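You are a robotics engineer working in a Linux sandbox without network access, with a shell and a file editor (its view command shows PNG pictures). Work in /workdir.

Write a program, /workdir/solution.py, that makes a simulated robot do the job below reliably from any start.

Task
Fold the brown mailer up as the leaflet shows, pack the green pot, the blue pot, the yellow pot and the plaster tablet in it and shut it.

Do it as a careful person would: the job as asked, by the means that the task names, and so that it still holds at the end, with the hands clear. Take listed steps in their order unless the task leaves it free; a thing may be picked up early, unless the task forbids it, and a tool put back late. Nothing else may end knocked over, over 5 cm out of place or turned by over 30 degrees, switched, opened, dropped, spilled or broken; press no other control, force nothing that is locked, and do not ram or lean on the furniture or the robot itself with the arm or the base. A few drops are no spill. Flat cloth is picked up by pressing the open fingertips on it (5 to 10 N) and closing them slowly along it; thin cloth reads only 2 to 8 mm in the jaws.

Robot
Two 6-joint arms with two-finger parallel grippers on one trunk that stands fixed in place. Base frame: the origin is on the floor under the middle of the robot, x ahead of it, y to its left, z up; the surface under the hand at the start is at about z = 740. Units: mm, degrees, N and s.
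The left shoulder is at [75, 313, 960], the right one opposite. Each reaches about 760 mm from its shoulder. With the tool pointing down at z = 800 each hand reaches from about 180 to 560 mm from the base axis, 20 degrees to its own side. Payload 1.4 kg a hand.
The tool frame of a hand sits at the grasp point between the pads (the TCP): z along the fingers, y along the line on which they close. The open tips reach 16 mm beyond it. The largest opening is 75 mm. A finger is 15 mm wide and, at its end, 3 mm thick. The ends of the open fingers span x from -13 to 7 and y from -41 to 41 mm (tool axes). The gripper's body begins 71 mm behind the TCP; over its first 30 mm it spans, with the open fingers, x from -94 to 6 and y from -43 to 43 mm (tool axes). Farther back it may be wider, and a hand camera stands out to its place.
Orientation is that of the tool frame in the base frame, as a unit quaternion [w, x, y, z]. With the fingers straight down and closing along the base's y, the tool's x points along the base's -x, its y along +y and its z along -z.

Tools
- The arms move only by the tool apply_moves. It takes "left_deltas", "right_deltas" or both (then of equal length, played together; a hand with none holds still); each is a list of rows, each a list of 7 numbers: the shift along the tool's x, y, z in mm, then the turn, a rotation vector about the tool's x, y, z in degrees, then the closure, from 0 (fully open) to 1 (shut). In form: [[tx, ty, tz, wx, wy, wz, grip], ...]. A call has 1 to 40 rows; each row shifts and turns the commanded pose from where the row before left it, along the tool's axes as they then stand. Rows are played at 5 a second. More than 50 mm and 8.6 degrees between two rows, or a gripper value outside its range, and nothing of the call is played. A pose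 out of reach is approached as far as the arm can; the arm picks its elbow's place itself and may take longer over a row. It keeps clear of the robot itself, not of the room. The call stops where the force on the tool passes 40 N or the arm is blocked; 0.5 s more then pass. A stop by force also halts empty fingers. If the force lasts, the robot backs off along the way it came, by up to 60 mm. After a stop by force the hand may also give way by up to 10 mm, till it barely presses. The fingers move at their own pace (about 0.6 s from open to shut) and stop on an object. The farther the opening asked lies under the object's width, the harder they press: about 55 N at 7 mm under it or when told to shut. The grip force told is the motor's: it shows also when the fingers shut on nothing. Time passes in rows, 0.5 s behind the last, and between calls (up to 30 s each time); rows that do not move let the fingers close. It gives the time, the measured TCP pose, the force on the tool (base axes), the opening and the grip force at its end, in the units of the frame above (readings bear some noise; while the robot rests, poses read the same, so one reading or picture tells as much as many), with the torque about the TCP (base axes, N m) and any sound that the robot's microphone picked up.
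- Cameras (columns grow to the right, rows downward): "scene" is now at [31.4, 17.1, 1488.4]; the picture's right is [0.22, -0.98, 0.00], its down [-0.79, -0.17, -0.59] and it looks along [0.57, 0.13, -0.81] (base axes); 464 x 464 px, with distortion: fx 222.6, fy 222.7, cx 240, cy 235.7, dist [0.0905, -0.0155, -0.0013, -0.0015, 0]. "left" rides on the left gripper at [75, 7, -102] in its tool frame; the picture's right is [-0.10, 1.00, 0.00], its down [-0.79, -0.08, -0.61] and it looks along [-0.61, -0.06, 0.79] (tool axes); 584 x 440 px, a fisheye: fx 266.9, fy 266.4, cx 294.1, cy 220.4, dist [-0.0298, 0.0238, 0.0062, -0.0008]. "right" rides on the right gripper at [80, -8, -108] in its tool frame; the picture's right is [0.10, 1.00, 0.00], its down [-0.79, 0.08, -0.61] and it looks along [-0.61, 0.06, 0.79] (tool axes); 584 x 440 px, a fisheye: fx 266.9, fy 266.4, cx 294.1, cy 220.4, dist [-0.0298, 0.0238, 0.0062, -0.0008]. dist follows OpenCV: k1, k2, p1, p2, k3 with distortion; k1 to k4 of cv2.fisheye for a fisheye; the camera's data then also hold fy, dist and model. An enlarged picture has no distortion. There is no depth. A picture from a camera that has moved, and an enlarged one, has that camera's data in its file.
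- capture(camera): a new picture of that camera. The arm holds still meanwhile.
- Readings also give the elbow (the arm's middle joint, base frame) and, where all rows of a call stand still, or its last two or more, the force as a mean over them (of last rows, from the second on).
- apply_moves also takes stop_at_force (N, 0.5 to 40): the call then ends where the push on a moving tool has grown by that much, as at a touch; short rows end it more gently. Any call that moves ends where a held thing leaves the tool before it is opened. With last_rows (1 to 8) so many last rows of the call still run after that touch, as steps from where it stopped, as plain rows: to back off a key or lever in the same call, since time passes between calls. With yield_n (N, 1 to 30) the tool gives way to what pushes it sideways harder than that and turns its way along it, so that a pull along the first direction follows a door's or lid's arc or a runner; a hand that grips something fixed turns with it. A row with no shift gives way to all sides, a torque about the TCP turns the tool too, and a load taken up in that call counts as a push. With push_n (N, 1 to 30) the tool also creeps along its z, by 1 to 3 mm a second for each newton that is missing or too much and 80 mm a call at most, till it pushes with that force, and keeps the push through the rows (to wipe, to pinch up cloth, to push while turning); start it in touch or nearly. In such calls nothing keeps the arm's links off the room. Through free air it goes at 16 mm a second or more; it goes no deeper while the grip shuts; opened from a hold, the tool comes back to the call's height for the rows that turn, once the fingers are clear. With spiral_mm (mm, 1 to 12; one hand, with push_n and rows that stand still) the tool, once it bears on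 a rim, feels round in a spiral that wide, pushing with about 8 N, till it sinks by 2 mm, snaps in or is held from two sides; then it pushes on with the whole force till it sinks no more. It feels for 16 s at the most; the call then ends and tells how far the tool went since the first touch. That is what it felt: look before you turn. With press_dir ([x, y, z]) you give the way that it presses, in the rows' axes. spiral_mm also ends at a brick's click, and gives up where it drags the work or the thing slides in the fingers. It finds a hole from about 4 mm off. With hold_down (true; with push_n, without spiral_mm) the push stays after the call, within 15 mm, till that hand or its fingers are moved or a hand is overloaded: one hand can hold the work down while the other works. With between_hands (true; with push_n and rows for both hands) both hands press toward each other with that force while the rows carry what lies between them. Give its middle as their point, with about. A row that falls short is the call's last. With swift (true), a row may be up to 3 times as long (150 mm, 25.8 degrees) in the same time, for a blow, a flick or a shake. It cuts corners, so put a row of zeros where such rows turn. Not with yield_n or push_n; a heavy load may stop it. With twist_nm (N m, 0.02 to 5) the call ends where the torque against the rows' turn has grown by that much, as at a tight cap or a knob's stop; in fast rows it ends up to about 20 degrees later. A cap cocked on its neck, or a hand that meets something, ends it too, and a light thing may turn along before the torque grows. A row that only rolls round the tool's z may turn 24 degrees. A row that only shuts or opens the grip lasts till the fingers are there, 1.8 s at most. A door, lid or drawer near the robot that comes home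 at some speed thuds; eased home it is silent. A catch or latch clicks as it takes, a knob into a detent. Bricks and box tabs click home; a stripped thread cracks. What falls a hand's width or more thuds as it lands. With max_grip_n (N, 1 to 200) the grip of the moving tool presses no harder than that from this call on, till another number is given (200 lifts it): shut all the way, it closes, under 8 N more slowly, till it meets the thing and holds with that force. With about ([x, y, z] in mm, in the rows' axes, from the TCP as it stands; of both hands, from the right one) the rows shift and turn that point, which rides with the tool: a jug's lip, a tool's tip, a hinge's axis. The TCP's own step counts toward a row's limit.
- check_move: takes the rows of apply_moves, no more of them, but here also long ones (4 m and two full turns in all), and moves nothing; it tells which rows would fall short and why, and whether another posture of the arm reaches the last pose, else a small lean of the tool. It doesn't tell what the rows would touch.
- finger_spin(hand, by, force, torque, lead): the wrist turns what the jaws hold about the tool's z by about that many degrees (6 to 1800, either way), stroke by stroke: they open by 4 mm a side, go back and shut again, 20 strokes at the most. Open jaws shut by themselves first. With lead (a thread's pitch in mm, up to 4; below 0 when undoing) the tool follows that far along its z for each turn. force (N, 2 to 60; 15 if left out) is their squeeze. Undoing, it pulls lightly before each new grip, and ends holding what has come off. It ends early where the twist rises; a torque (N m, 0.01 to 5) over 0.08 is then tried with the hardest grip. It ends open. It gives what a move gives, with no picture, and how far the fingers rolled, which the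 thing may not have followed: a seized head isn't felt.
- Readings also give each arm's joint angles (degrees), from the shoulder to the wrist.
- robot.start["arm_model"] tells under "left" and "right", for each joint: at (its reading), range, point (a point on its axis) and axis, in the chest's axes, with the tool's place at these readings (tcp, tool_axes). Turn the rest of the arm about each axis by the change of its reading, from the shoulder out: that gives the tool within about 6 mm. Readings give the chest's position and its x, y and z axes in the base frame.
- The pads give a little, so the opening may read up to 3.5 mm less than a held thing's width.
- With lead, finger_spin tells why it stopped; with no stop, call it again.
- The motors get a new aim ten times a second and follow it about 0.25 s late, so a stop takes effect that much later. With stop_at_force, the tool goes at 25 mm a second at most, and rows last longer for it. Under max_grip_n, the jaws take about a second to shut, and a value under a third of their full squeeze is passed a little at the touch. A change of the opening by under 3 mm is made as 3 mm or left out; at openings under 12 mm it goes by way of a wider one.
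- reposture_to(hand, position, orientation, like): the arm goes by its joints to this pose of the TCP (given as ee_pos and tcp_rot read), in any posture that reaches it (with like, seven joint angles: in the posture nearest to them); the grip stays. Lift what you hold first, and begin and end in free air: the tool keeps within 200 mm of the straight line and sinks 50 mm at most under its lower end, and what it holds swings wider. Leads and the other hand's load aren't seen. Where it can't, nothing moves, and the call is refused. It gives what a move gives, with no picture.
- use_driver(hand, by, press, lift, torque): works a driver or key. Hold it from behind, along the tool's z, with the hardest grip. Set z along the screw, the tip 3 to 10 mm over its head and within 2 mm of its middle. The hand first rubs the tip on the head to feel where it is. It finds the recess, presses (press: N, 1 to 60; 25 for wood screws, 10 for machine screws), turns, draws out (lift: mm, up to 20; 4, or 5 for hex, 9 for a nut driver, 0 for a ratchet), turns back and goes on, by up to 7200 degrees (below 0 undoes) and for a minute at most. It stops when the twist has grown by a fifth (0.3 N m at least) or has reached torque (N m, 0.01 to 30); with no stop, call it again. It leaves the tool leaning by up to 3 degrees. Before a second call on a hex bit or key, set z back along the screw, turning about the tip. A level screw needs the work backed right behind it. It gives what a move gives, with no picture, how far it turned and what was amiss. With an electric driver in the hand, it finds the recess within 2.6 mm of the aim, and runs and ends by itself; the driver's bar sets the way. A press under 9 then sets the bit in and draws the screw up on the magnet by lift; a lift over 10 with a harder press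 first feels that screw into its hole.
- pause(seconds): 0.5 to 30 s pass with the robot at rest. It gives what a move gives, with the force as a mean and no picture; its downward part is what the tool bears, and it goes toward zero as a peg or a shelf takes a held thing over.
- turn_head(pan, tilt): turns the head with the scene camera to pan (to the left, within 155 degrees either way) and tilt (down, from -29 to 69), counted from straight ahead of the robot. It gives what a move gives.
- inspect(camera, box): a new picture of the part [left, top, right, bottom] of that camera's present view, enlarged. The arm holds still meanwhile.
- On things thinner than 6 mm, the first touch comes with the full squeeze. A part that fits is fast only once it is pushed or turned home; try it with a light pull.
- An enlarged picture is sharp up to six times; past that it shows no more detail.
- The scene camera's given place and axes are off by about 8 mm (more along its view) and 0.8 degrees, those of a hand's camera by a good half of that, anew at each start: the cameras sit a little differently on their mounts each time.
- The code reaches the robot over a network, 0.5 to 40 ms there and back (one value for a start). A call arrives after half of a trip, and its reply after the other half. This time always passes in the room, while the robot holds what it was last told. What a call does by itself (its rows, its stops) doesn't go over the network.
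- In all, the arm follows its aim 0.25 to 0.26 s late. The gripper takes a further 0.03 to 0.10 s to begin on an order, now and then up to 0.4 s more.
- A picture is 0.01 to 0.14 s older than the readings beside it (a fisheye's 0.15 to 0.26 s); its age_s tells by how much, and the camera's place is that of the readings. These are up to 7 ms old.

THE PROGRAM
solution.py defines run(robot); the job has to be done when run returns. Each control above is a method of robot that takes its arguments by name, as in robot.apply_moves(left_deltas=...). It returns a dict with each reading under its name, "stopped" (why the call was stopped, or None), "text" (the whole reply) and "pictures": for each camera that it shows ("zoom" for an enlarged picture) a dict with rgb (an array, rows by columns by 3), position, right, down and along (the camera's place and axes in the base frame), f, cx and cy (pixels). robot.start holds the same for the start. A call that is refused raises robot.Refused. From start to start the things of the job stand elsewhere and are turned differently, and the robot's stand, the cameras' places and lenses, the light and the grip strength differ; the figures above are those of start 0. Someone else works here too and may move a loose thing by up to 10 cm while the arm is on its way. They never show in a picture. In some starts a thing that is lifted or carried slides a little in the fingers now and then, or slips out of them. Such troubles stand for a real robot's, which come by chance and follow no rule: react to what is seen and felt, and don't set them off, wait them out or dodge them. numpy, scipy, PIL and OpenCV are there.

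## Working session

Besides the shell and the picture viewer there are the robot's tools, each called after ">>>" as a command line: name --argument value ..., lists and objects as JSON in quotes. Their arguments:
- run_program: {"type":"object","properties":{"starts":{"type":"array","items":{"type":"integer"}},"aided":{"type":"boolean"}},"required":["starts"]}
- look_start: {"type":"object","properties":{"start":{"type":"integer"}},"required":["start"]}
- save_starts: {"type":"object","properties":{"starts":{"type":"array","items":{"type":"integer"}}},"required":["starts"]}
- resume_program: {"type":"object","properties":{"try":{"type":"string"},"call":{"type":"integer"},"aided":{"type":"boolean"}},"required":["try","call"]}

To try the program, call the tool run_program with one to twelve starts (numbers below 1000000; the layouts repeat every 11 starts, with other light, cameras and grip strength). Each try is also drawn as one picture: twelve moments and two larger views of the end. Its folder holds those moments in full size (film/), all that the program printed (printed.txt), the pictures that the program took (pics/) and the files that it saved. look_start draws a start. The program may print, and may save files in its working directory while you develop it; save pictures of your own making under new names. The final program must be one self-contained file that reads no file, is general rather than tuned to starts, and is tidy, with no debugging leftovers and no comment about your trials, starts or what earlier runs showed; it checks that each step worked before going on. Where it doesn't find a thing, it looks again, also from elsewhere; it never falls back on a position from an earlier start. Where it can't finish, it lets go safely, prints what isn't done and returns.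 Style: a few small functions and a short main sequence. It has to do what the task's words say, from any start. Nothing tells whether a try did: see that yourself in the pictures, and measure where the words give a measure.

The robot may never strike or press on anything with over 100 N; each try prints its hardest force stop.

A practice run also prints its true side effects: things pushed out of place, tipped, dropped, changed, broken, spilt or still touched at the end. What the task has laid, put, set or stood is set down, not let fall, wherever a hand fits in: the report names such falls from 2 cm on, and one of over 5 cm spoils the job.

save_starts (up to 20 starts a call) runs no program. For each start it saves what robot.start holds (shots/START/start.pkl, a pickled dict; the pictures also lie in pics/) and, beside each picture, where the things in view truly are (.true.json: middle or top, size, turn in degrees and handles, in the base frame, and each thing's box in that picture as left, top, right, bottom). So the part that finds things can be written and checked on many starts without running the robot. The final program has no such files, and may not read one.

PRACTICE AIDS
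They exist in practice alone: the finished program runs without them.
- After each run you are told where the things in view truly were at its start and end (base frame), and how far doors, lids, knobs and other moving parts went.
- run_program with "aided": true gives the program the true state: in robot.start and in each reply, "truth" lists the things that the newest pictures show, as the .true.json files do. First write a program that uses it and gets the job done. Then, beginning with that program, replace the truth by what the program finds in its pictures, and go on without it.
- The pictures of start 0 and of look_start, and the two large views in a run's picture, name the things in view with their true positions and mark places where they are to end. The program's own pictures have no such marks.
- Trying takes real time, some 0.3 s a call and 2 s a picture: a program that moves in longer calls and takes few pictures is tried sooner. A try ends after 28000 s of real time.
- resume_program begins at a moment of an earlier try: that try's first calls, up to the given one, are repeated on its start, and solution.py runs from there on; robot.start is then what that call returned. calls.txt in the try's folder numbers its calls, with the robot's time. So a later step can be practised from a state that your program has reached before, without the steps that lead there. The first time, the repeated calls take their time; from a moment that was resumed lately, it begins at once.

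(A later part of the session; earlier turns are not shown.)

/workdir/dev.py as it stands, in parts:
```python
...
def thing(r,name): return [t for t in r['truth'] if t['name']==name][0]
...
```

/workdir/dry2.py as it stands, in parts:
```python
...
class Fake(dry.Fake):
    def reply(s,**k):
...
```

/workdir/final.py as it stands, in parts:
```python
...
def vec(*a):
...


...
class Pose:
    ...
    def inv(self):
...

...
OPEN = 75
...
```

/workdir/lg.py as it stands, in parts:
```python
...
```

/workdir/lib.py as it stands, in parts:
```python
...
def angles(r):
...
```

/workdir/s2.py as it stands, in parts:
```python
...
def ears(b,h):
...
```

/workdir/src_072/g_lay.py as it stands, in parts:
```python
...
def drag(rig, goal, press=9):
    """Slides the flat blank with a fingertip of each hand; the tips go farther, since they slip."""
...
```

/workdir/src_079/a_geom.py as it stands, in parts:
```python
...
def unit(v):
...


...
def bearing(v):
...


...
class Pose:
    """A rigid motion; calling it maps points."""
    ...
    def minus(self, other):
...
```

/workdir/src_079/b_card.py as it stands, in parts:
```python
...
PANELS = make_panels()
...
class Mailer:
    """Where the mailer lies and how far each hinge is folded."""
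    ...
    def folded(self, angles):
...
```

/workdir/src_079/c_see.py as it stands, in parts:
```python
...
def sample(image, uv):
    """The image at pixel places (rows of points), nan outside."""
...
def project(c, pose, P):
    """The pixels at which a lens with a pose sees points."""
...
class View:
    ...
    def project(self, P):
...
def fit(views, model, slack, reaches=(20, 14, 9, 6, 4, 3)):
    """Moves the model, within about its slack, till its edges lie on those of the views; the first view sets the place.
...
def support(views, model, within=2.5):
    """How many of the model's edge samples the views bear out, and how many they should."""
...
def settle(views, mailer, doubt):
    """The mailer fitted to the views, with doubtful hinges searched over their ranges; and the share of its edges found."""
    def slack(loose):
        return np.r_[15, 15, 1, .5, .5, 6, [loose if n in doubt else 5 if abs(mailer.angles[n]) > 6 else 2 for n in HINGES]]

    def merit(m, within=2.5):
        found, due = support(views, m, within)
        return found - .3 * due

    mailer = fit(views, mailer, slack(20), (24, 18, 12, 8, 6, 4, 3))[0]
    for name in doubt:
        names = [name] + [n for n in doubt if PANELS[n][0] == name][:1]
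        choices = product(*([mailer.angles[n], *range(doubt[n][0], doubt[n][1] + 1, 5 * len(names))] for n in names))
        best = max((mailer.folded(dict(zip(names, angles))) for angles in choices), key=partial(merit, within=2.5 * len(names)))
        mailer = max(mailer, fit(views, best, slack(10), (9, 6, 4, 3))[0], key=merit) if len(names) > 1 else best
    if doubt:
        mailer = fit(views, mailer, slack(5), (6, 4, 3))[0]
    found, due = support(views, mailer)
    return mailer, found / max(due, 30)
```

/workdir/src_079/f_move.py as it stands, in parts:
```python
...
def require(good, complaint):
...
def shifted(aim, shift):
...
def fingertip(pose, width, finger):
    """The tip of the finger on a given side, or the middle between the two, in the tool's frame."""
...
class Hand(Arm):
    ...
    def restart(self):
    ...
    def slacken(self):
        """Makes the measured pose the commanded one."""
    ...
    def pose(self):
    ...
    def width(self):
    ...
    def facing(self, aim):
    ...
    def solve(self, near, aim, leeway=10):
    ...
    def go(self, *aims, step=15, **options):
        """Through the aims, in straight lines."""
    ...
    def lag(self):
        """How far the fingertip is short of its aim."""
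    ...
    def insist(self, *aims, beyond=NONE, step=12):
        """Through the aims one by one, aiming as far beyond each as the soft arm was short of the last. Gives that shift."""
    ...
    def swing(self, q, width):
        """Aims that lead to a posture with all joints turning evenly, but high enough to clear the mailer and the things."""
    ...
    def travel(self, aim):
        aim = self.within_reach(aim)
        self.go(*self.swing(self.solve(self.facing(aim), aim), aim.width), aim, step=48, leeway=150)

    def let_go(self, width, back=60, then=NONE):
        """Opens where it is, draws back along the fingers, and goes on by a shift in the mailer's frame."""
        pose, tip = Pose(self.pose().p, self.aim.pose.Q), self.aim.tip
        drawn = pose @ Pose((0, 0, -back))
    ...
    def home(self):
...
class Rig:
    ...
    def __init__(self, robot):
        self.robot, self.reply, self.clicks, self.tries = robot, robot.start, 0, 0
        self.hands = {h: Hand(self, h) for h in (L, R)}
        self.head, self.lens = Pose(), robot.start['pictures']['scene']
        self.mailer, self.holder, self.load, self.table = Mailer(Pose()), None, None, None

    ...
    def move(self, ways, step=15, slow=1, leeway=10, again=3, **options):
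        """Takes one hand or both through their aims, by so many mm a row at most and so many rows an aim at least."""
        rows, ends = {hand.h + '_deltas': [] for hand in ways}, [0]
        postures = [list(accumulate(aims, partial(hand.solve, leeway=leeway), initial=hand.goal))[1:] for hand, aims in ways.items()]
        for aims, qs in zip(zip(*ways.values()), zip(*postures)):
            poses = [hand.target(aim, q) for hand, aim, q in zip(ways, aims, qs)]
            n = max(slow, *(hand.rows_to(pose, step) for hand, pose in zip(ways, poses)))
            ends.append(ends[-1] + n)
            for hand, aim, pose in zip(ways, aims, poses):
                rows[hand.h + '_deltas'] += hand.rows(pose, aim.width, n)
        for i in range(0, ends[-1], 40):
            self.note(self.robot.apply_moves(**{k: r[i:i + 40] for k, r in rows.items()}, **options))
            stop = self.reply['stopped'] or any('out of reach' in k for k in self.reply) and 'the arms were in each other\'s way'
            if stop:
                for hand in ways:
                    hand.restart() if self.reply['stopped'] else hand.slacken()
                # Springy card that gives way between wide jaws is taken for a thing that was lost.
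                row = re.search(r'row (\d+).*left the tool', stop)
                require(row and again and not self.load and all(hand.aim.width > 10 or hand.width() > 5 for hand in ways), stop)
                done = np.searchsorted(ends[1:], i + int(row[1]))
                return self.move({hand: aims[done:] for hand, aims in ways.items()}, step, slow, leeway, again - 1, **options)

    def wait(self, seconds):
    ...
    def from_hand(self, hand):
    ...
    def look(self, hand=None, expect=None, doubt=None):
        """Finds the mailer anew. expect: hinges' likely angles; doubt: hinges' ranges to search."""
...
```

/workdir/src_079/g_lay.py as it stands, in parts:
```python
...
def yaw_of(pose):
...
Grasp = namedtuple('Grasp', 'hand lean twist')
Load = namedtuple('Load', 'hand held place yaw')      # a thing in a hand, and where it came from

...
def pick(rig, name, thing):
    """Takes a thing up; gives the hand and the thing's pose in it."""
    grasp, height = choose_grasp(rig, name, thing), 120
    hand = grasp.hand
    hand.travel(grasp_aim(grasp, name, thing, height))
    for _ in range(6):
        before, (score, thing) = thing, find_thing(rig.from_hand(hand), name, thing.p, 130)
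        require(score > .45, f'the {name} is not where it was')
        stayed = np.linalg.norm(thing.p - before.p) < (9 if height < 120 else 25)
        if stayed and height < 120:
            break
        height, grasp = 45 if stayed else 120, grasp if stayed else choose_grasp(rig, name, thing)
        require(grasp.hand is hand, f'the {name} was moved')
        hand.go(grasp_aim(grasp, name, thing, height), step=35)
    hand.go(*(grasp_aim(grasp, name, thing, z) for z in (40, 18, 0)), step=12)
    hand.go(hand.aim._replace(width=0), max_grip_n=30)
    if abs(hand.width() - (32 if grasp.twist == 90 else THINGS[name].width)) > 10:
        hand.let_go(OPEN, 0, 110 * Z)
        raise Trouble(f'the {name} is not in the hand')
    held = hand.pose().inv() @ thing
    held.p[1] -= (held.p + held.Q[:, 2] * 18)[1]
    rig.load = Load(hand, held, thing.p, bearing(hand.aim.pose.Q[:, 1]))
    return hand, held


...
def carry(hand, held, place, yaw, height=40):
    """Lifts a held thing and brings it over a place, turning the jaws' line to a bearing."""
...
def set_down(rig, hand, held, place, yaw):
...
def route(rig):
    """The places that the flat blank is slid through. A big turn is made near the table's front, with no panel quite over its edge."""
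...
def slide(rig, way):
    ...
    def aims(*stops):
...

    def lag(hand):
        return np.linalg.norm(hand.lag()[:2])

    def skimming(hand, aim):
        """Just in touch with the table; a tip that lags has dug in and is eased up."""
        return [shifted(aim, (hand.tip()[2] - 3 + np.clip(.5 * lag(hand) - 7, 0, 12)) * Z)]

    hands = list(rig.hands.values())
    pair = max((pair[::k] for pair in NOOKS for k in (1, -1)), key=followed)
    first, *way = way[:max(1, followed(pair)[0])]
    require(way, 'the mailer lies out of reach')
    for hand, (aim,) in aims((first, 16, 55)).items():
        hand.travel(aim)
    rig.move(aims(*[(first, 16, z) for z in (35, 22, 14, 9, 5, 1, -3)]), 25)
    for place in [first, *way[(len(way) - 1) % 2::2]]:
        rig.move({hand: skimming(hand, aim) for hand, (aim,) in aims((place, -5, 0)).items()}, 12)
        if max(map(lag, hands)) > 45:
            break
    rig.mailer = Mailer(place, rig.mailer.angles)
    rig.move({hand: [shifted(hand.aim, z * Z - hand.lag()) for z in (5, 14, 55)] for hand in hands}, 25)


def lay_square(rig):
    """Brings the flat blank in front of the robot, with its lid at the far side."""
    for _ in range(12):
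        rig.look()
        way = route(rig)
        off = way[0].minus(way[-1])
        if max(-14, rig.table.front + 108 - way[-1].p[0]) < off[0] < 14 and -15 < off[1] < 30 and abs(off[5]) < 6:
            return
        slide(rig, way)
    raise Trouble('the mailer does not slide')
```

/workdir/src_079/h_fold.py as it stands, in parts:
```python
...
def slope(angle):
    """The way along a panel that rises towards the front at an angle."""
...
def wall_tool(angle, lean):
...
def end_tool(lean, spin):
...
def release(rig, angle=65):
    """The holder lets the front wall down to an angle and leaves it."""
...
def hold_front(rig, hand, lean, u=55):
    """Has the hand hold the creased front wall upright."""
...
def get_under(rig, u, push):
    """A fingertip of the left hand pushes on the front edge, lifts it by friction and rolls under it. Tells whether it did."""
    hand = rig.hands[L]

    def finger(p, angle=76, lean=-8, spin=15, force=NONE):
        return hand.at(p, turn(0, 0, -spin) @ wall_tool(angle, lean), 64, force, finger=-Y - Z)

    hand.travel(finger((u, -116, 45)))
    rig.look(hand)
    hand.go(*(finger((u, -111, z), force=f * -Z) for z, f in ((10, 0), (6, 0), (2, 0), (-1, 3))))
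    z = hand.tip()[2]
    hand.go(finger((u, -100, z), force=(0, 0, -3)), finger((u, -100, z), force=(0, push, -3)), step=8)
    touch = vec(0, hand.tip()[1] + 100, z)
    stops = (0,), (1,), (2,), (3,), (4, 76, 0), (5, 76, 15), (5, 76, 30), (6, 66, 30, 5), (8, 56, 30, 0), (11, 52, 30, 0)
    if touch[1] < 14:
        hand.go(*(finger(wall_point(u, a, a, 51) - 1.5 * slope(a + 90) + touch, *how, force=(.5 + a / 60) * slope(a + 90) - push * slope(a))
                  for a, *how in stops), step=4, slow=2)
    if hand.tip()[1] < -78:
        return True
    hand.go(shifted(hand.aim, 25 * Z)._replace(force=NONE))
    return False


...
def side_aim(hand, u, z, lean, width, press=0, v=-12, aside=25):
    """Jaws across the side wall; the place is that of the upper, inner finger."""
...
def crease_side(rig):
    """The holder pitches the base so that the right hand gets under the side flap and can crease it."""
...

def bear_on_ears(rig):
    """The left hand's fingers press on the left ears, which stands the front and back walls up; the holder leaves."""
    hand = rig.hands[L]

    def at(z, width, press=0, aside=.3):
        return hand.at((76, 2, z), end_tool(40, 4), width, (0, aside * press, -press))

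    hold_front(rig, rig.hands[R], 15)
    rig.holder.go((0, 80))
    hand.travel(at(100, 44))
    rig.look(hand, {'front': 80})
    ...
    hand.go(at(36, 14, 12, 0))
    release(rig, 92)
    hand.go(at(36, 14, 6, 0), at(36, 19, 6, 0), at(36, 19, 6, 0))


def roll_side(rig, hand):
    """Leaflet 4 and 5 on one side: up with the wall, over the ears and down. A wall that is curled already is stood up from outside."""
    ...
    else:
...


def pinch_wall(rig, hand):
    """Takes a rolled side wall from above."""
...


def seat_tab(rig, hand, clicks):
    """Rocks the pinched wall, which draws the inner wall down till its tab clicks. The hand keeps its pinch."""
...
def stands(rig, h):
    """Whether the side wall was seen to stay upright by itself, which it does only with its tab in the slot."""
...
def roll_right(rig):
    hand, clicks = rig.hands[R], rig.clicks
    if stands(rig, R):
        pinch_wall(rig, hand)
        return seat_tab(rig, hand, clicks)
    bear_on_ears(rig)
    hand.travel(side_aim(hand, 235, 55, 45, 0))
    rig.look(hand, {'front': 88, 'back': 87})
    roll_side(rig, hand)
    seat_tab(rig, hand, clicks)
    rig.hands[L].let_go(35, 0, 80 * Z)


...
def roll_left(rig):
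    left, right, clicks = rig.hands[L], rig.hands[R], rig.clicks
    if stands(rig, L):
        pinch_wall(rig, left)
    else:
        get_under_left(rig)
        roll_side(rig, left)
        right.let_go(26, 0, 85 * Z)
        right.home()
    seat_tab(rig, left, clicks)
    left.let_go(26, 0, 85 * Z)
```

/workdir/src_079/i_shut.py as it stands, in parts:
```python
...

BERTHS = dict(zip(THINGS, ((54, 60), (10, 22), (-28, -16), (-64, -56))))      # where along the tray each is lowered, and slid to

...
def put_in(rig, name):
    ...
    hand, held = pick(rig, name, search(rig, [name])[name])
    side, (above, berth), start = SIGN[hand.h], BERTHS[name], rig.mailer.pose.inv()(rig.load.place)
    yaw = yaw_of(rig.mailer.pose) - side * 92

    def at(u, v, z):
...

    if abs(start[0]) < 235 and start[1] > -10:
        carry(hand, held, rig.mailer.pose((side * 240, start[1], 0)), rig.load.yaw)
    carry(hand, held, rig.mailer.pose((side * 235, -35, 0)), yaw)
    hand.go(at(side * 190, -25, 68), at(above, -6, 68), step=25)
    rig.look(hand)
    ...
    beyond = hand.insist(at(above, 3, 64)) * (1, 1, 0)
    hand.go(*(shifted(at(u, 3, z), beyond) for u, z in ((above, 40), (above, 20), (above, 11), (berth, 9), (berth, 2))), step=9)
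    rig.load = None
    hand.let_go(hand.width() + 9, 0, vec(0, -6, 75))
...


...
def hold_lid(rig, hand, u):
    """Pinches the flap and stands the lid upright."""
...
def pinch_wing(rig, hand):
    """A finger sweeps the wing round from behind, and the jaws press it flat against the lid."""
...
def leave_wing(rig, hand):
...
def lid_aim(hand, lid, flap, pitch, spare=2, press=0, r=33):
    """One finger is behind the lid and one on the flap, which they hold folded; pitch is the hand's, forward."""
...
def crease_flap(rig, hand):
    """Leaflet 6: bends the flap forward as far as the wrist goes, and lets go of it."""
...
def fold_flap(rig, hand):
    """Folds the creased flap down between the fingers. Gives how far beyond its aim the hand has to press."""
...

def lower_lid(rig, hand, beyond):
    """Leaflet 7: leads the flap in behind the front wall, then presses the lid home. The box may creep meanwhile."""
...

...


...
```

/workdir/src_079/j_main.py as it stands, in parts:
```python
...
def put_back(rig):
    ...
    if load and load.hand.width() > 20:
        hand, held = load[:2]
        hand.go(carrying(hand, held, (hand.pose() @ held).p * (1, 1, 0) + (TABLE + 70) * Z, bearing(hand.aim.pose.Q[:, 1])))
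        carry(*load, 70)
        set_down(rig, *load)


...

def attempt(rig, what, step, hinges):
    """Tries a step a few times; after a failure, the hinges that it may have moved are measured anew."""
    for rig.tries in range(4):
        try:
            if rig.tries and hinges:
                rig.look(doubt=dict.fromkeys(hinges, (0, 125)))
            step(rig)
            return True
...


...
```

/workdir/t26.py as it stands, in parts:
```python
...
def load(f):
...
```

```bash
cd /workdir; python3 lg.py 079 29 earsL rollR | cut -c1-150 | head -40; cat t29.py t30.py | head -90
```

```text
# 079_start29
234@434 look hold_front - q0.56 [435 -45 -87] err [-16.4 -2.6 0.5] F84? B52? Lfe93/99 Lbe93? Rfe95/99 Rbe100/93 Rout47
235@440 . hold_front 64 r [75 -57 126] off [1 -1 -3] w36.0 F 2 
237@440 look hold_front r q0.67 [450 -41 -87] err [-1.7 1.2 -0. ] F51/47 B63 Lfe97 Lbe95? Rfe95/99 Rbe94 Rout45
238@445 . hold_front 67 r [55 -57 22] off [-3 5 2] w2.2 F 3 F65 B67
239@447 . hold_front 69 r [55 -51 23] off [-2 1 -1] w2.2 F 10 F82
240@447 look hold_front - q0.94 [455 -42 -87] err [1.3 -1.2 0.2] F80 B67 Lfe100 Lbe94/99 Rfe95/99 Rbe94 Rout45
241@448 . bear_on_ears 223 r [51 -57 22] off [-1 1 1] w2.2 F 9 F78
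242@453 . bear_on_ears 224 l [76 2 100] off [0 0 0] w44.0 F 5 
244@453 look bear_on_ears l q0.84 [455 -43 -88] err [1.8 -1.4 -0.4] F78 B66? Lfe103/99 Lbe96/99 Rfe98 Rbe96 Rout42/46
245@456 . bear_on_ears 226 l [76 2 46] off [-1 0 5] w43.7 F 8 Lbe102
246@459 . bear_on_ears 227 l [76 2 36] off [-1 0 0] w12.4 F 17 F92 B91 Lfe102
246@459 . bear_on_ears 227 r [52 -52 23] off [-1 3 1] w2.2 F 8 
247@460 . bear_on_ears 229 l [76 2 36] off [-2 -2 0] w12.4 F 15 
248@461 . release 49 r [52 -52 23] off [-3 4 2] w2.2 F 7 Lbe104
249@464 . release 50 r [159 -46 138] off [0 -1 -2] w30.4 F 8 lid-2
250@468 . release 52 r [349 -177 206] off [0 -2 -2] w75.0 F 5 
251@470 . bear_on_ears 231 l [76 2 36] off [-5 -1 5] w18.9 F 10 F88 B87 Lfe106 Lbe108
252@473 . roll_right 277 r [235 -12 55] off [1 -2 -4] w0.0 F 3 
254@473 look roll_right r q0.68 [455 -41 -88] err [-0.5 0.6 -1.1] F87 B86 Lfe103/106 Lbe96/109 Rfe99? Rbe95? Rout45?
255@479 . roll_side 242 r [96 -12 78] off [8 3 -3] w61.7 F 8 Rout91 Rtop10 Rin6
256@482 . roll_side 243 r [86 -12 13] off [-30 28 46] w24.2 F 20 F50 B80 Lfe114 Lbe136 Rbe122 Rout94 Rtop17 Rin1
257@483 TROUBLE rollR INJECTED
258@483 PRINT ('rolling the right wall over: INJECTED',)
260@486 . withdraw 173 l [131 -2 124] off [0 1 -1] w43.1 F 8 Lfe95 Lbe99 Rbe94 Rout92 Rtop15
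261@491 . withdraw 174 l [444 -150 206] off [-1 0 0] w75.0 F 5 F45 B67
263@495 . withdraw 173 r [62 -15 173] off [1 -1 -2] w48.0 F 5 Rout87 Rtop13
264@498 ! heard thud
264@498 . withdraw 174 r [355 -174 202] off [0 -2 0] w75.0 F 5 
266@498 look attempt - q0.01* [309 105 -140] err [165.5 469.2 -58.4] B125? Lfe103? Lbe96? Rfe99? Rbe95? Rout110? Rtop30? Rin30?
266@498 PRINT ('rolling the right wall over: the mailer is not to be made out',)
270@506 look attempt - q0.01* [306 109 -139] err [162.4 472.9 -58.2] B124? Lfe103? Lbe96? Rfe99? Rbe95? Rout110? Rtop30? Rin30?
270@506 PRINT ('rolling the right wall over: the mailer is not to be made out',)
274@515 look attempt - q0.01* [308 105 -140] err [165.1 469.6 -58.7] B124? Lfe103? Lbe96? Rfe99? Rbe95? Rout110? Rtop30? Rin30?
274@515 PRINT ('rolling the right wall over: the mailer is not to be made out',)

"""offline benchmark of settle variants"""
import os; os.environ['OMP_NUM_THREADS']=os.environ['OPENBLAS_NUM_THREADS']='1'
import sys,pickle,glob,re; sys.path.insert(0,'src')
from t26 import *
import c_see; cv2.setNumThreads(1)
from multiprocessing import Pool
def region(view,mailer):
    eye=view.pose.p; way=unit(mailer.pose((0,30,50))-eye); Q=tool(way,X+.1*Y)
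    P=(grid(NONE,230,10).reshape(-1,3))@Q.T+mailer.pose((0,30,50))
    seen=sample(view.brown,view.project(P)[None])[0]
    keep=np.isfinite(seen)&~view.hidden(eye+2*(P-eye),.02)
    return eye,P[keep],np.where(seen[keep]>.55,1,-1)
def make(W,multi):
  def settle(views, mailer, doubt):
    regs=[region(v,mailer) for v in views]
    def slack(loose):
        return np.r_[15, 15, 1, .5, .5, 6, [loose if n in doubt else 5 if abs(mailer.angles[n]) > 6 else 2 for n in HINGES]]
    def merit(m, within=2.5):
        found, due = support(views, m, within); poses=m.panels()
        return found - .3 * due+(W*sum(np.isfinite(cast(poses,e,P).min(0))@s for e,P,s in regs) if W else 0)
    def sweep(mailer,wide=1):
      for name in doubt:
        names = [name] + [n for n in doubt if PANELS[n][0] == name][:1]
        choices = product(*([mailer.angles[n], *range(doubt[n][0], doubt[n][1] + 1, 5 * len(names))] for n in names))
        best = max((mailer.folded(dict(zip(names, angles))) for angles in choices), key=partial(merit, within=2.5 * max(wide,len(names))))
        mailer = max(mailer, fit(views, best, slack(10), (9, 6, 4, 3))[0], key=merit) if len(names) > 1 else best
      return fit(views, mailer, slack(5), (6, 4, 3))[0] if doubt else mailer
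    R=(24, 18, 12, 8, 6, 4, 3)
    out=[sweep(fit(views, mailer, slack(20), R)[0])]
    if multi and doubt:
        out.append(sweep(fit(views, sweep(mailer,2), slack(10), R)[0]))
    mailer=max(out,key=merit)
    found, due = support(views, mailer)
    return mailer, found / max(due, 30)
  return settle
VAR={'old':make(0,0),'W.5':make(.5,0),'W.5m':make(.5,1),'W1m':make(1,1)}
def one(a):
    f,name=a
    vs,m,doubt,r,tp,ta,g=load(f)
    if tp is None or g is None or np.linalg.norm((g@m.pose).p-tp.p)>25: return
    res={}
    for k,s in VAR.items():
        t=time.time(); e,q=s(vs,m,doubt); d=(g@e.pose).minus(tp)
        res[k]=(np.linalg.norm(d[:2]),{n:round(e.angles[n]-ta[n]) for n in doubt if n in ta},q,time.time()-t)
    return f,name,len(vs),res
if __name__=='__main__':
    J=[]
    for d,n,l in looks(sys.argv[1].split(','),r' look (attempt|lid_is_shut|open_lid|lower_lid|fold_flap|shut|fold_wing|crease_side|crease_back|hold_front -|fold_ear)'):
        f=f'{d}/look{n:04d}.pkl'
        if pickle.load(open(f,'rb'))[0][2]: J.append((f,l.split()[2]))
    print(len(J),flush=True)
    with Pool(int(sys.argv[2])) as p: R=[r for r in p.map(one,J,chunksize=2) if r]
    pickle.dump(R,open('b29.pkl','wb')); print('done')
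import pickle,collections,numpy as np,sys
R=pickle.load(open('b29.pkl','rb')); K=list(R[0][3])
bad=lambda r:r[0]>7 or any(abs(e)>12 for e in r[1].values())
T=collections.defaultdict(lambda:np.zeros(len(K)+1,int))
for f,name,nv,res in R: T[name,nv]+=[1]+[bad(res[k]) for k in K]
print(K,[round(np.mean([r[3][k][3] for r in R]),2) for k in K])
for k,v in T.items(): print(k,v)
for f,name,nv,res in R:
    if any(bad(r) for r in res.values()) and (len(sys.argv)<2 or name not in sys.argv[1]): print(f[5:].replace('_start',' ').replace('/look',' ')[:-4],name,' | '.join(f"{r[0]:.0f} {[e for e in r[1].values()]} q{r[2]:.2f}" for r in res.values()))
```

```bash
cd /workdir; python3 lg.py 079 23 wing shut | cut -c1-150 | tail -42; cat dryall.sh; sed -n 1,60p dryall.py 2>/dev/null
```

```text
420@748 look hold_lid r q0.79 [384 25 -96] err [1.8 2.9 -0.3] F87 B92? lid3 flap43/47 Lfe83? Lbe83? Lout93? Ltop66? Lin117? Lwing103 Rfe89 Rbe94/89 Ro
421@752 . hold_lid 75 r [45 25 158] off [-1 1 1] w2.1 F 4 flap43
422@755 . hold_lid 77 r [45 50 164] off [0 3 -1] w2.1 F 7 lid-1 flap3
423@755 look hold_lid - q0.95 [383 26 -95] err [0.9 2.8 0.3] F87? B92 Lfe83? Lbe83? Lout93? Ltop66? Lin117? Lwing104 Rfe88 Rbe93/89 Rout88 Rtop78/81 R
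424@759 . pinch_wing 88 l [195 72 140] off [1 -1 0] w44.7 F 8 
426@759 look pinch_wing l q0.67 [381 21 -95] err [-0.9 -2. -0.1] F90? B91 Lfe83? Lbe84? Lout91? Ltop69/81 Lin120? Lwing102 Rfe88? Rbe94/89 Rout89 Rtop
427@761 . pinch_wing 90 l [121 67 98] off [0 -2 -3] w44.7 F 8 
428@765 . pinch_wing 91 l [76 26 98] off [-7 7 5] w44.9 F 1 Lwing146
429@765 . pinch_wing 93 l [74 27 98] off [-5 8 2] w35.9 F 7 Lwing149
430@767 . pinch_wing 94 l [78 39 98] off [-5 6 0] w7.3 F 4 Lwing172
431@771 . crease_flap 125 r [45 37 152] off [-4 -4 -1] w2.1 F 10 lid3 flap73
433@778 . crease_flap 127 r [85 -8 211] off [0 0 -1] w22.1 F 5 flap34
434@782 . fold_flap 132 r [60 45 220] off [1 -1 0] w41.2 F 7 
436@782 look fold_flap r q0.88 [381 25 -95] err [0.3 1.1 -0.6] F90? B91 flap33 Lfe83/89 Lbe84/89 Lout90 Ltop66/81 Lin119/98 Lwing167/172 Rfe88? Rbe98?
437@785 . fold_flap 136 r [35 29 176] off [0 4 -3] w41.2 F 11 flap36
438@786 . fold_flap 137 r [35 16 169] off [-1 5 1] w40.9 F 13 flap42
439@787 . fold_flap 137 r [36 7 160] off [-2 4 1] w43.7 F 10 lid6 flap60
440@788 . fold_flap 137 r [37 4 151] off [-4 6 4] w43.9 F 11 flap77
441@789 . fold_flap 137 r [38 3 140] off [-4 7 9] w40.7 F 10 flap90
442@790 . fold_flap 137 r [39 3 130] off [-5 9 10] w40.7 F 12 flap112
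443@791 . fold_flap 137 r [40 0 128] off [-6 7 9] w37.8 F 8 flap116
445@791 look fold_flap r q0.85 [378 29 -98] err [-0.6 0.2 -0.2] F88? B93 lid3 flap114 Lfe79/89 Lbe84/89 Lout91 Ltop66/81 Lin120/98 Lwing167/172 Rfe88?
446@795 . leave_wing 99 l [215 10 150] off [0 0 0] w45.1 F 8 lid8 Lwing103
447@795 look shut - q0.98 [380 30 -99] err [1.4 1.1 -0.3] F86? B94/90 lid4/8 flap121/116 Lfe80? Lbe84? Lout91? Ltop66? Lin120? Lwing105 Rfe88 Rbe96/89
448@797 . lower_lid 150 r [41 7 124] off [-1 -8 4] w34.2 F 7 lid13
449@798 . lower_lid 150 r [37 10 121] off [2 -15 2] w33.4 F 6 lid20
450@799 . lower_lid 150 r [34 4 113] off [4 -18 -4] w33.6 F 7 lid32
451@800 . lower_lid 150 r [32 -4 104] off [6 -10 -7] w33.6 F 7 lid41
453@800 look lower_lid r q0.60 [398 29 -96] err [4.4 1.1 0.1] F86/90 B93 lid56/41 flap126/118 Lfe84? Lbe83? Lout93? Ltop68? Lin122? Lwing103? Rfe88 Rb
454@802 . lower_lid 150 r [30 -19 90] off [7 -11 -10] w33.8 F 6 lid52
455@802 . lower_lid 150 r [28 -23 81] off [9 -9 -11] w34.0 F 7 lid59
456@803 . lower_lid 150 r [27 -27 73] off [9 -9 -11] w34.0 F 7 lid65 flap114
457@804 . lower_lid 150 r [26 -28 65] off [8 -6 -9] w34.0 F 6 lid69
459@804 look lower_lid r q0.83 [408 31 -94] err [-0.1 0.6 -0.2] F88 B94 lid81/69 flap90/112 Lfe86? Lbe84? Lout94? Ltop67? Lin120? Lwing103? Rfe88 Rbe9
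460@807 . lower_lid 156 r [35 -18 69] off [2 6 1] w50.2 F 5 lid75 flap100
461@809 . lower_lid 157 r [35 -20 51] off [3 6 1] w70.3 F 12 lid91 flap88
463@818 . lower_lid 159 r [35 -20 155] off [0 -1 -2] w70.1 F 5 
464@822 . shut 202 l [360 -146 197] off [1 0 0] w75.0 F 5 
465@824 . lid_is_shut 166 r [190 0 130] off [0 -2 -2] w75.0 F 5 
467@824 look lid_is_shut r q0.89 [407 30 -95] err [1.9 0.8 0.1] F89 B93 lid90 flap85/88 Lfe85? Lbe84? Lout90? Ltop74? Lin114? Lwing95? Rfe88 Rbe94/89 
468@832 . shut 204 r [439 -78 200] off [-1 1 0] w75.0 F 3 
469@833 == done shut 15:31:05
for a in "$@"; do python3 dry2.py $a 2>&1 | cut -c1-180 | tail -8; done
```

```bash
cd /workdir; python3 - <<'EOF'
import re
def sub(f,a,b):
    s=open(f).read(); assert s.count(a)==1,(f,a,s.count(a)); open(f,'w').write(s.replace(a,b))
# 1 move
sub('src/f_move.py','''                for hand in ways:
                    hand.restart() if self.reply['stopped'] else hand.slacken()
''','''                for hand in self.hands.values() if self.reply['stopped'] else ways:
                    hand.restart() if self.reply['stopped'] else hand.slacken()
''')
sub('src/f_move.py','''                done = np.searchsorted(ends[1:], i + int(row[1]))
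''','''                for hand in self.hands.values():
                    if hand not in ways and hand.aim:
                        hand.go(hand.aim, leeway=150, again=0)
                done = np.searchsorted(ends[1:], i + int(row[1]))
''')
sub('src/f_move.py','''        self.go(*self.swing(self.solve(self.facing(aim), aim), aim.width), aim, step=48, leeway=150)
''','''        self.go(*self.swing(self.solve(self.facing(aim), aim), aim.width), aim, step=48, leeway=150)
        if np.linalg.norm(self.lag()) > 15:
            self.slacken()
            self.go(aim)
''')
sub('src/f_move.py','''self.mailer, self.holder, self.load, self.table = Mailer(Pose()), None, None, None''',
 '''self.mailer, self.holder, self.load, self.table, self.lid_bent = Mailer(Pose()), None, None, None, False''')
# 5 settle
s=open('src/c_see.py').read()
i=s.index("    mailer = fit(views, mailer, slack(20), (24")
s=s[:i]+'''    def quality(m):
        found, due = support(views, m)
        return found / max(due, 30)

    def sweep(m, within=2.5):
        for name in doubt:
            names = [name] + [n for n in doubt if PANELS[n][0] == name][:1]
            choices = product(*([m.angles[n], *range(doubt[n][0], doubt[n][1] + 1, 5 * len(names))] for n in names))
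            best = max((m.folded(dict(zip(names, angles))) for angles in choices), key=partial(merit, within=max(within, 2.5 * len(names))))
            m = max(m, fit(views, best, slack(10), (9, 6, 4, 3))[0], key=merit) if len(names) > 1 else best
        return fit(views, m, slack(5), (6, 4, 3))[0] if doubt else m

    settled = sweep(fit(views, mailer, slack(20), (24, 18, 12, 8, 6, 4, 3))[0])
    if doubt and quality(settled) < .85:
        settled = max(settled, sweep(fit(views, sweep(mailer, 5), slack(10), (9, 6, 4, 3))[0]), key=merit)
    return settled, quality(settled)
'''
open('src/c_see.py','w').write(s)
# 2 slide
sub('src/g_lay.py','''    for hand, (aim,) in aims((first, 16, 55)).items():
        hand.travel(aim)
''','''    starts = aims((first, 16, 55))
    if any(np.linalg.norm(hand.pose().p - aim.pose.p) > 80 for hand, (aim,) in starts.items()):
        for hand in hands:
            hand.home()
    for hand, (aim,) in starts.items():
        hand.travel(aim)
''')
sub('src/g_lay.py','''        if max(map(lag, hands)) > 45:
            break
''','''        if max(map(lag, hands)) > 45:
            break
    else:
        rig.move({hand: skimming(hand, shifted(aim, behind)) for (hand, (aim,)), behind in zip(aims((place, -5, 0)).items(), drag())}, 12)
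''')
sub('src/g_lay.py','''    hands = list(rig.hands.values())
    pair =''','''    def drag():
        """How far the two tips are behind, apart from what they squeeze the blank by."""
        lags = np.array([hand.lag() * (1, 1, 0) for hand in hands])
        line = unit(hands[0].pose().p - hands[1].pose().p)
        return np.clip(lags - np.outer((1, -1), line) * ((lags[0] - lags[1]) @ line) / 2, -18, 18)

    hands = list(rig.hands.values())
    pair =''')
sub('src/g_lay.py','''    for _ in range(12):
        rig.look()
        way = route(rig)
        off = way[0].minus(way[-1])
        if max(-14, rig.table.front + 108 - way[-1].p[0]) < off[0] < 14 and -15 < off[1] < 30 and abs(off[5]) < 6:
''','''    for play in range(14, 26):
        rig.look()
        way = route(rig)
        off = way[0].minus(way[-1])
        if max(-play, rig.table.front + 122 - play - way[-1].p[0]) < off[0] < play and -play < off[1] < play + 16 and abs(off[5]) < .43 * play:
''')
# 8 put_back
sub('src/g_lay.py',"Load = namedtuple('Load', 'hand held place yaw')      # a thing in a hand, and where it came from",
 "Load = namedtuple('Load', 'hand held way')      # a thing in a hand, and the (place, bearing of the jaws) it has come by")
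sub('src/g_lay.py',"Load(hand, held, thing.p, bearing(hand.aim.pose.Q[:, 1]))","Load(hand, held, [(thing.p, bearing(hand.aim.pose.Q[:, 1]))])")
sub('src/j_main.py','''        hand, held = load[:2]
''','''        hand, held, way = load
''')
sub('src/j_main.py','''        carry(*load, 70)
        set_down(rig, *load)
''','''        for stop in way[::-1]:
            carry(hand, held, *stop, 70)
        set_down(rig, hand, held, *way[0])
''')
sub('src/i_shut.py','''    side, (above, berth), start = SIGN[hand.h], BERTHS[name], rig.mailer.pose.inv()(rig.load.place)
    yaw = yaw_of(rig.mailer.pose) - side * 92
''','''    side, (above, berth), way = SIGN[hand.h], BERTHS[name], rig.load.way
    start, yaw = rig.mailer.pose.inv()(way[0][0]), yaw_of(rig.mailer.pose) - side * 92
''')
sub('src/i_shut.py','''    if abs(start[0]) < 235 and start[1] > -10:
        carry(hand, held, rig.mailer.pose((side * 240, start[1], 0)), rig.load.yaw)
    carry(hand, held, rig.mailer.pose((side * 235, -35, 0)), yaw)
''','''    stops = [(rig.mailer.pose((side * 240, start[1], 0)), way[0][1]), (rig.mailer.pose((side * 235, -35, 0)), yaw)]
    for stop in stops if abs(start[0]) < 235 and start[1] > -10 else stops[1:]:
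        carry(hand, held, *stop)
        way.append(stop)
''')
# 3 packing
sub('src/i_shut.py',"((54, 60), (10, 22), (-28, -16), (-64, -56))","((50, 55), (9, 19), (-27, -15), (-61, -48))")
sub('src/i_shut.py','''    hand.go(*(shifted(at(u, 3, z), beyond) for u, z in ((above, 40), (above, 20), (above, 11), (berth, 9), (berth, 2))), step=9)
''','''    hand.go(*(shifted(at(above, 3, z), beyond) for z in (40, 22, 14)), step=9)
    beyond = hand.insist(at(berth, 3, 13), beyond=beyond, step=6) * (1, 1, 0)
    hand.go(*(shifted(at(berth, 3, z), beyond) for z in (12, 7, 2)), step=9)
''')
# 4 roll
sub('src/h_fold.py','''    hand = rig.hands[L]

    def at(z, width, press=0, aside=.3):
        return hand.at((76, 2, z), end_tool(40, 4), width, (0, aside * press, -press))

    hold_front(rig, rig.hands[R], 15)
''','''    hand = rig.hands[L]
    at = partial(ears_aim, hand)
    hold_front(rig, rig.hands[R], 15)
''')
sub('src/h_fold.py','''def bear_on_ears(rig):''','''def ears_aim(hand, z, width, press=0, aside=.3):
    return hand.at((76, 2, z), end_tool(40, 4), width, (0, aside * press, -press))


def bear_on_ears(rig):''')
sub('src/h_fold.py','''    release(rig, 92)
    hand.go(at(36, 14, 6, 0), at(36, 19, 6, 0), at(36, 19, 6, 0))
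''','''    release(rig, 92)
''')
s=open('src/h_fold.py').read()
i,j=s.index("def roll_side("),s.index("def pinch_wall(")
s=s[:i]+'''def bend_side(rig, hand):
    """Leaflet 4 on one side: up with the wall, and its inner part over the ears. Gives the rest of the way for the jaws.

    A wall that is curled already is stood up from outside."""
    holder = rig.hands[OTHER[hand.h]]
    held = holder.pose().p
    if rig.mailer.angles[hand.h + ' top'] < 30:
        up = (185, 42, 45, 0), (172, 57, 45, 15), (163, 66, 45, 35), (154, 72, 45, 58), (134, 80, 45, 58), (114, 82, 45, 58), (96, 78, 45, 62)
        over = (82, 73, 45, 66), (70, 66, 45, 66)
        down = (66, 50, 32, 62), (69, 36, 20, 54), (75, 23, 10, 44), (81, 14, 5, 34, 2), (86, 13, 5, 24, 2)
    else:
        up = (160, 75, 45, 62), (105, 78, 45, 62)
        over = (56, 76, 45, 62), (58, 58, 38, 55)
        down = (69, 40, 28, 38), (78, 24, 14, 27), (85, 14, 5, 21, 2)
    for stops in (up, over):
        hand.go(*(side_aim(hand, *stop) for stop in stops), step=9)
        require(np.linalg.norm(holder.pose().p - held) < 25, 'the tray slid away')
    return down


def roll_down(hand, stops):
    """Leaflet 5: down with the inner wall, till the jaws pinch both."""
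    hand.go(*(side_aim(hand, *stop) for stop in stops), step=8)
    hand.go(*[side_aim(hand, 98, 13, 3, 0)] * 8, step=8, max_grip_n=25)


'''+s[j:]
open('src/h_fold.py','w').write(s)
sub('src/h_fold.py','''    hand, clicks = rig.hands[R], rig.clicks
    if stands(rig, R):
        pinch_wall(rig, hand)
        return seat_tab(rig, hand, clicks)
    bear_on_ears(rig)
    hand.travel(side_aim(hand, 235, 55, 45, 0))
    rig.look(hand, {'front': 88, 'back': 87})
    roll_side(rig, hand)
    seat_tab(rig, hand, clicks)
    rig.hands[L].let_go(35, 0, 80 * Z)
''','''    left, right, clicks = rig.hands[L], rig.hands[R], rig.clicks
    if stands(rig, R):
        pinch_wall(rig, right)
        return seat_tab(rig, right, clicks)
    crease_side(rig)
    bear_on_ears(rig)
    right.travel(side_aim(right, 235, 55, 45, 0))
    rig.look(right, {'front': 91, 'back': 91})
    down = bend_side(rig, right)
    left.go(*(ears_aim(left, 36, width, 6, 0) for width in (14, 19, 19)))
    roll_down(right, down)
    seat_tab(rig, right, clicks)
    left.let_go(35, 0, 80 * Z)
''')
sub('src/h_fold.py','''        roll_side(rig, left)
''','''        roll_down(left, bend_side(rig, left))
''')
EOF
grep -n "def crease_side" -A22 src/h_fold.py | head -12; python3 lg.py 079 all earsR side "TROUBLE|look (attempt|crease_side)" | cut -c1-130 | head -40
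```

```text
194:def crease_side(rig):
195-    """The holder pitches the base so that the right hand gets under the side flap and can crease it."""
196-    hand, name = rig.hands[R], 'right outer'
197-    if rig.mailer.angles[name] > 25:
198-        return
199-
200-    def way(*stops):
201-        return [side_aim(hand, u, z, 45, 0, v=-20, aside=15) for u, z in stops]
202-
203-    hold_front(rig, rig.hands[L], 30, 40)
204-    hand.travel(*way((265, 60)))
205-    rig.look(hand)
# 079_start22
114@218 look crease_side r q0.77 [415 28 -89] err [0.8 -0.4 -0.4] F80 B65 Rfe98 Rbe97?
122@236 look crease_side r q0.78 [416 32 -88] err [2.3 0.2 -0.9] F72 B65 Rfe97 Rbe98? Rout48
# 079_start23
134@258 look crease_side r q0.71 [416 23 -89] err [2. -2.1 -0.2] F80 B65 Rfe98 Rbe98?
142@275 look crease_side r q0.69 [414 29 -88] err [2.9 -2.3 0.2] F74 B64 lid4? Rfe96 Rbe97? Rout47
# 079_start24
101@201 look crease_side r q0.69 [415 26 -89] err [-0.3 -1.9 0.2] F78 B65 Rfe98 Rbe97?
109@219 look crease_side r q0.77 [414 32 -88] err [0.9 -1.1 0.1] F72 B65 Rfe96 Rbe97? Rout47
# 079_start25
250@413 look crease_side r q0.61 [416 22 -90] err [-1.1 -2.2 -0.4] F79 B65 Rfe98 Rbe96?
257@432 TROUBLE side INJECTED
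265@447 look attempt - q0.87 [425 26 -90] err [2. 1.5 0.1] F44? B67? Rfe95? Rbe97? Rout46?
# 079_start26
264@414 look crease_side r q0.78 [455 20 -90] err [1.1 -2.7 0.1] F79 B65 Rfe98 Rbe96?
272@432 look crease_side r q0.81 [453 29 -89] err [1.4 -0.7 0.6] F72 B65 Rfe97 Rbe96? Rout45
# 079_start27
121@232 look crease_side r q0.80 [415 -31 -90] err [0.7 0.4 -0.4] F78 B64 Rfe98 Rbe99?
129@250 look crease_side r q0.79 [414 -24 -88] err [0.9 1.6 0.1] F72 B65 Rfe98 Rbe100? Rout47
# 079_start28
143@264 look crease_side r q0.79 [413 -8 -90] err [1.3 -0.1 -0.8] F80 B65 Rfe98 Rbe97?
151@282 look crease_side r q0.80 [411 0 -89] err [2.2 1.1 -0.5] F72 B65 Rfe96 Rbe97? Rout47
# 079_start29
188@335 look crease_side r q0.75 [426 -51 -90] err [-0.2 -0.7 -1. ] F80 B65 Rfe98 Rbe93?
196@352 look crease_side r q0.76 [427 -45 -89] err [-0.3 -0.5 -0.5] F72 B67 Rfe97 Rbe94? Rout47
# 079_start30
141@273 look crease_side r q0.78 [415 31 -90] err [2.4 -1.1 -0.9] F79 B65 Rfe98 Rbe95?
149@291 look crease_side r q0.68 [416 36 -89] err [3.8 -0. -0.7] F72 B65 Rfe96 Rbe98? Rout47
# 079_start31
121@238 look crease_side r q0.77 [418 28 -90] err [1.6 -1.5 -0. ] F78 B65 Rfe98 Rbe95?
129@256 look crease_side r q0.83 [418 34 -89] err [2.9 -0.7 0. ] F72 B64 Rfe97 Rbe98? Rout47?
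# 079_start32
204@340 look crease_side r q0.59 [408 -47 -91] err [-2.2 -2.4 0. ] F80 B66 Rfe99 Rbe96?
208@349 TROUBLE side INJECTED
216@366 look attempt - q0.53 [400 -39 -91] err [-16.3 3.1 0.1] F65? B53? Rfe91/99 Rbe93 Rout26/0
```

```bash
cd /workdir; python3 - <<'EOF'
def sub(f,a,b):
    s=open(f).read(); assert s.count(a)==1,(f,a,s.count(a)); open(f,'w').write(s.replace(a,b))
sub('src/j_main.py','''def attempt(rig, what, step, hinges):
    """Tries a step a few times; after a failure, the hinges that it may have moved are measured anew."""
    for rig.tries in range(4):
        try:
            if rig.tries and hinges:
                rig.look(doubt=dict.fromkeys(hinges, (0, 125)))
''','''def measure_anew(rig, hinges):
    """Measures hinges that a failed step may have moved: with the head, and with the hand on their side."""
    doubt = dict.fromkeys(hinges, (0, 125))
    rig.look(doubt=doubt)
    for h, hand in rig.hands.items():
        if any(name.startswith(h) for name in hinges):
            hand.travel(side_aim(hand, 265, 80, 45, 0))
            rig.look(hand, doubt=doubt)
            hand.home()


def attempt(rig, what, step, hinges):
    """Tries a step a few times."""
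    for rig.tries in range(4):
        try:
            if rig.tries and hinges:
                measure_anew(rig, hinges)
''')
s=open('src/i_shut.py').read()
i=s.index("def lower_lid(")
s=s[:i]+'''def lid_top_aim(hand, lid, press=0, pitch=0, width=0, r=68, rise=0, u=35, lean=28):
    """A fingertip, the rear one if they are apart, on the outside of the lid."""
    p = vec(u, 48.5, 52.7 + rise) + r * slope(90 - lid) - 2 * slope(-lid)
    return hand.at(p, wall_tool(90 - pitch, lean), width, -press * Z, finger=Y)


def press_home(rig, hand, at):
    hand.go(at(85, 5), at(92, 7), at(93, 10), step=6)
    rig.wait(5)
    hand.go(*(at(90, rise=rise) for rise in (0, 30, 100)))
    rig.mailer.angles.update({'lid': 91, 'flap': 90, 'left wing': 95, 'right wing': 95})


def lower_lid(rig, hand, beyond):
    """Leaflet 7: leads the flap in behind the front wall, then presses the lid home. The box may creep meanwhile."""
    at, rig.lid_bent = partial(lid_top_aim, hand), True
    for stops in (((3, 116, 2), (10, 120, 8), (22, 120, 17), (35, 120, 26)), ((48, 120, 35), (56, 120, 41), (63, 120, 45), (69, 120, 47))):
        beyond = hand.insist(*(lid_aim(hand, *stop, press=4) for stop in stops), beyond=beyond)
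        rig.look(hand, {'lid': stops[-1][0], 'flap': 115}, {'flap': (70, 135)})
    _, v, z = rig.mailer.pose.inv()(hand.pose()(fingertip(hand.pose().Q, hand.width(), rig.mailer.pose.Q[:, 1]))) - (0, 48.5, 52.7)
    r = np.clip(np.hypot(v, z), 55, 72)
    if np.degrees(np.arctan2(-v, z)) < 64:
        hand.insist(*[at(69, 4, 47, hand.aim.width, r)] * 3, beyond=beyond)
    hand.go(at(71, 4, 35, 33, (r + 68) / 2), at(74, 4, 20, 38), at(78, 4, 5, 50), step=10)
    press_home(rig, hand, partial(at, width=70))


def tuck_in(rig):
    """Shuts a lid that was bent down and is still open: one hand lowers it while the other guides the flap in."""
    left, right = rig.hands[L], rig.hands[R]
    at = partial(lid_top_aim, left, u=55, lean=40)

    def guide(v, z=60):
        return right.at((50, v, z), wall_tool(90, 40), 0)

    left.travel(at(-15, rise=45))
    rig.look(left)
    left.go(at(-15, rise=20), *(at(lid, 1) for lid in (-10, 5, 20, 35, 45, 55)), step=10)
    right.travel(guide(-105, 95))
    rig.look(right, {'lid': 55}, {'lid': (40, 90), 'flap': (20, 110)})
    right.go(guide(-100), guide(-80), guide(-62), step=10)
    right.insist(guide(-52), guide(-44), guide(-44))
    left.insist(*(at(lid, 2) for lid in (61, 67, 72, 74)))
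    right.go(guide(-65), guide(-75, 75), shifted(guide(-75, 110), 110 * rig.mailer.pose.Q[:, 0]))
    press_home(rig, left, at)


def lid_is_shut(rig):
    """Seen from the side, no card may stand out over the box or in front of it."""
    hand = rig.hands[R]
    rig.hands[L].home()
    hand.travel(hand.at((190, -40, 130), wall_tool(90, 30), OPEN))
    rig.look(hand)
    view = rig.from_hand(hand)
    hand.home()
    lines = np.linspace((-92, -45, 66), (-92, 45, 66), 30), np.linspace((-60, -63, 14), (60, -63, 14), 30)
    return all((sample(view.brown, view.project(rig.mailer.pose(P))[None]) > .55).mean() < .15 for P in lines)


def shut(rig):
    """Leaflet 6 and 7: the left wing, the flap, and the lid."""
    left, right = rig.hands[L], rig.hands[R]
    if not rig.lid_bent:
        hold_lid(rig, right, 45)
        pinch_wing(rig, left)
        crease_flap(rig, right)
        beyond = fold_flap(rig, right)
        leave_wing(rig, left)
        require(rig.look(doubt={'left wing': (40, 130)})['left wing'] > 78, 'the left wing does not stay in')
        lower_lid(rig, right, beyond)
    elif lid_is_shut(rig):
        return
    else:
        tuck_in(rig)
    require(lid_is_shut(rig), 'the lid is not shut')
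'''
open('src/i_shut.py','w').write(s)
EOF
cat dry2.py | head -70; python3 build.py
```

```text
"""Kinematic dry run of the new code: python3 dry2.py x y [dx dy dyaw] [steps]"""
import sys; sys.path.insert(0,'/workdir/src')
import dry,pickle,numpy as np
import j_main as J, f_move as F, g_lay as G, h_fold as H, i_shut as I, d_arm as D
from j_main import *
np.set_printoptions(precision=1,suppress=True,linewidth=200)
class Fake(dry.Fake):
    def reply(s,**k):
        r=super().reply(); r['stopped']=None; r['heard']='click'; return r
    def apply_moves(s,**k):
        import io,contextlib
        o=io.StringIO()
        with contextlib.redirect_stdout(o): r=super().apply_moves(**k)
        f=sys._getframe(2)
        while f.f_code.co_name in('go','travel','move','let_go','home','insist'): f=f.f_back
        if o.getvalue(): print('  ','phys' if s.phys else 'cmd ',f.f_code.co_name,f.f_lineno,o.getvalue().split(' ',3)[3].strip())
        return r
def look(rig,hand=None,expect=None,doubt=None):
    rig.mailer=rig.mailer.folded(expect or {}); 
    for n in (doubt or {}):
        if 'wing' in n: rig.mailer.angles[n]=97
    return rig.mailer.angles
Rig.look=look; Rig.from_hand=lambda s,h:None
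Hand.joints=lambda s:getattr(s,'goal',vec(s.rig.reply[s.h+'_joint angles'])[JOINTS])
Hand.width=lambda s:max(s.aim.width,getattr(s,'holding',2.2)) if s.aim else 75
TH={}
def search(rig,names):
    for h in rig.hands.values(): h.home()
    return {n:TH[n] for n in names}
def find_thing(view,name,p,span,shade=0):
    for h in RIG.hands.values(): h.holding=40 if name==TABLET else 36
    return 1,TH[name]
G.search=I.search=search; G.find_thing=find_thing; I.pack=pack=I.put_in
def run(x,y,d=(0,0,0),phys=False,only=None):
    global RIG
    f=Fake(0); f.phys=phys
    F.SPRING=D.SPRING*(1e9 if phys else 1); F.FRICTION=D.FRICTION*(0 if phys else 1)
    rig=RIG=Rig(f); rig.table=Table(x-125,y+370,None,None); flat,work,last=work_places(rig)
    rig.mailer=Mailer(flat@Pose((d[0],d[1],0),turn(0,0,d[2])))
    for k,n in enumerate(THINGS): TH[n]=on_table(430+60*(k%2),300 if k<2 else -250,-80)
    for h in rig.hands.values(): h.home()
    def jolt(r,work=work): r.mailer=Mailer(work@Pose((d[0],d[1],0),turn(0,0,d[2])),r.mailer.angles); [setattr(h,'holding',2.2) for h in r.hands.values()]
    steps=[('lift',lift_front),('back',lambda r:crease_back(r,50)),('earsR',lambda r:fold_ears(r,R)),('side',crease_side),('jolt',jolt),('earsL',lambda r:fold_ears(r,L)),('rollR',roll_right),('rollL',roll_left),('straight',straighten),
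           *[('pack',lambda r,n=n:pack(r,n)) for n in THINGS],("jolt",lambda r:jolt(r,last)),('wing',lambda r:fold_wing(r,R)),('shut',shut),('half',lambda r:r.mailer.angles.update(lid=39,flap=65)),('open',open_lid)]
    for name,g in steps:
        try: g(rig)
        except Trouble as e:
            import traceback; tb=traceback.extract_tb(sys.exc_info()[2]); print('  TROUBLE',name,e,[(t.name,t.lineno) for t in tb if t.name not in('run','<lambda>','move','solve','require','<listcomp>')])
            for h in rig.hands.values(): h.command=reading_pose(rig.reply,h.h)
        if only==name: break
    print('phys' if phys else 'cmd',x,y,d,'calls',f.n,'time',round(f.t))
if __name__=='__main__':
    a=[float(v) for v in sys.argv[1:6]]
    for phys in(False,True): run(a[0],a[1],a[2:] or (0,0,0),phys,sys.argv[6] if len(sys.argv)>6 else None)
1778 lines
```

```bash
cd /workdir; sed -i "s/('open',open_lid)/('tuck',tuck_in)/; s/^Rig.look=look; /Rig.look=look; I.lid_is_shut=lambda r:[r.hands[L].home(),r.hands[R].travel(r.hands[R].at((190,-40,130),wall_tool(90,30),OPEN)),r.hands[R].home()]; /" dry2.py; sh dryall.sh "400 25 0 0 0" "400 -45 0 0 0" "490 25 0 20 6" "400 25 0 -10 -8"
```

```text
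cmd 400.0 25.0 [0.0, 0.0, 0.0] calls 192 time 449
phys 400.0 25.0 [0.0, 0.0, 0.0] calls 192 time 421
cmd 400.0 -45.0 [0.0, 0.0, 0.0] calls 194 time 444
phys 400.0 -45.0 [0.0, 0.0, 0.0] calls 194 time 417
  TROUBLE shut a place is out of reach [('shut', 212), ('fold_flap', 139), ('go', 119)]
cmd 490.0 25.0 [0.0, 20.0, 6.0] calls 172 time 420
  TROUBLE wing a place is out of reach [('fold_wing', 111), ('pinch_wing', 93), ('go', 119)]
   phys hold_lid 78 {'gap': (-24, 'body', 'body', 4)}
   phys hold_lid 80 {'gap': (-25, 'body', 'body', 0)}
   phys pinch_wing 91 {'gap': (-20, 'body', 'body', 0), 'left joints': ([-8.0, 48.0, 49.0, 87.0, 58.0, 78.0], 0)}
  TROUBLE shut a place is out of reach [('shut', 212), ('fold_flap', 139), ('go', 119)]
phys 490.0 25.0 [0.0, 20.0, 6.0] calls 172 time 393
cmd 400.0 25.0 [0.0, -10.0, -8.0] calls 202 time 465
phys 400.0 25.0 [0.0, -10.0, -8.0] calls 202 time 436
```

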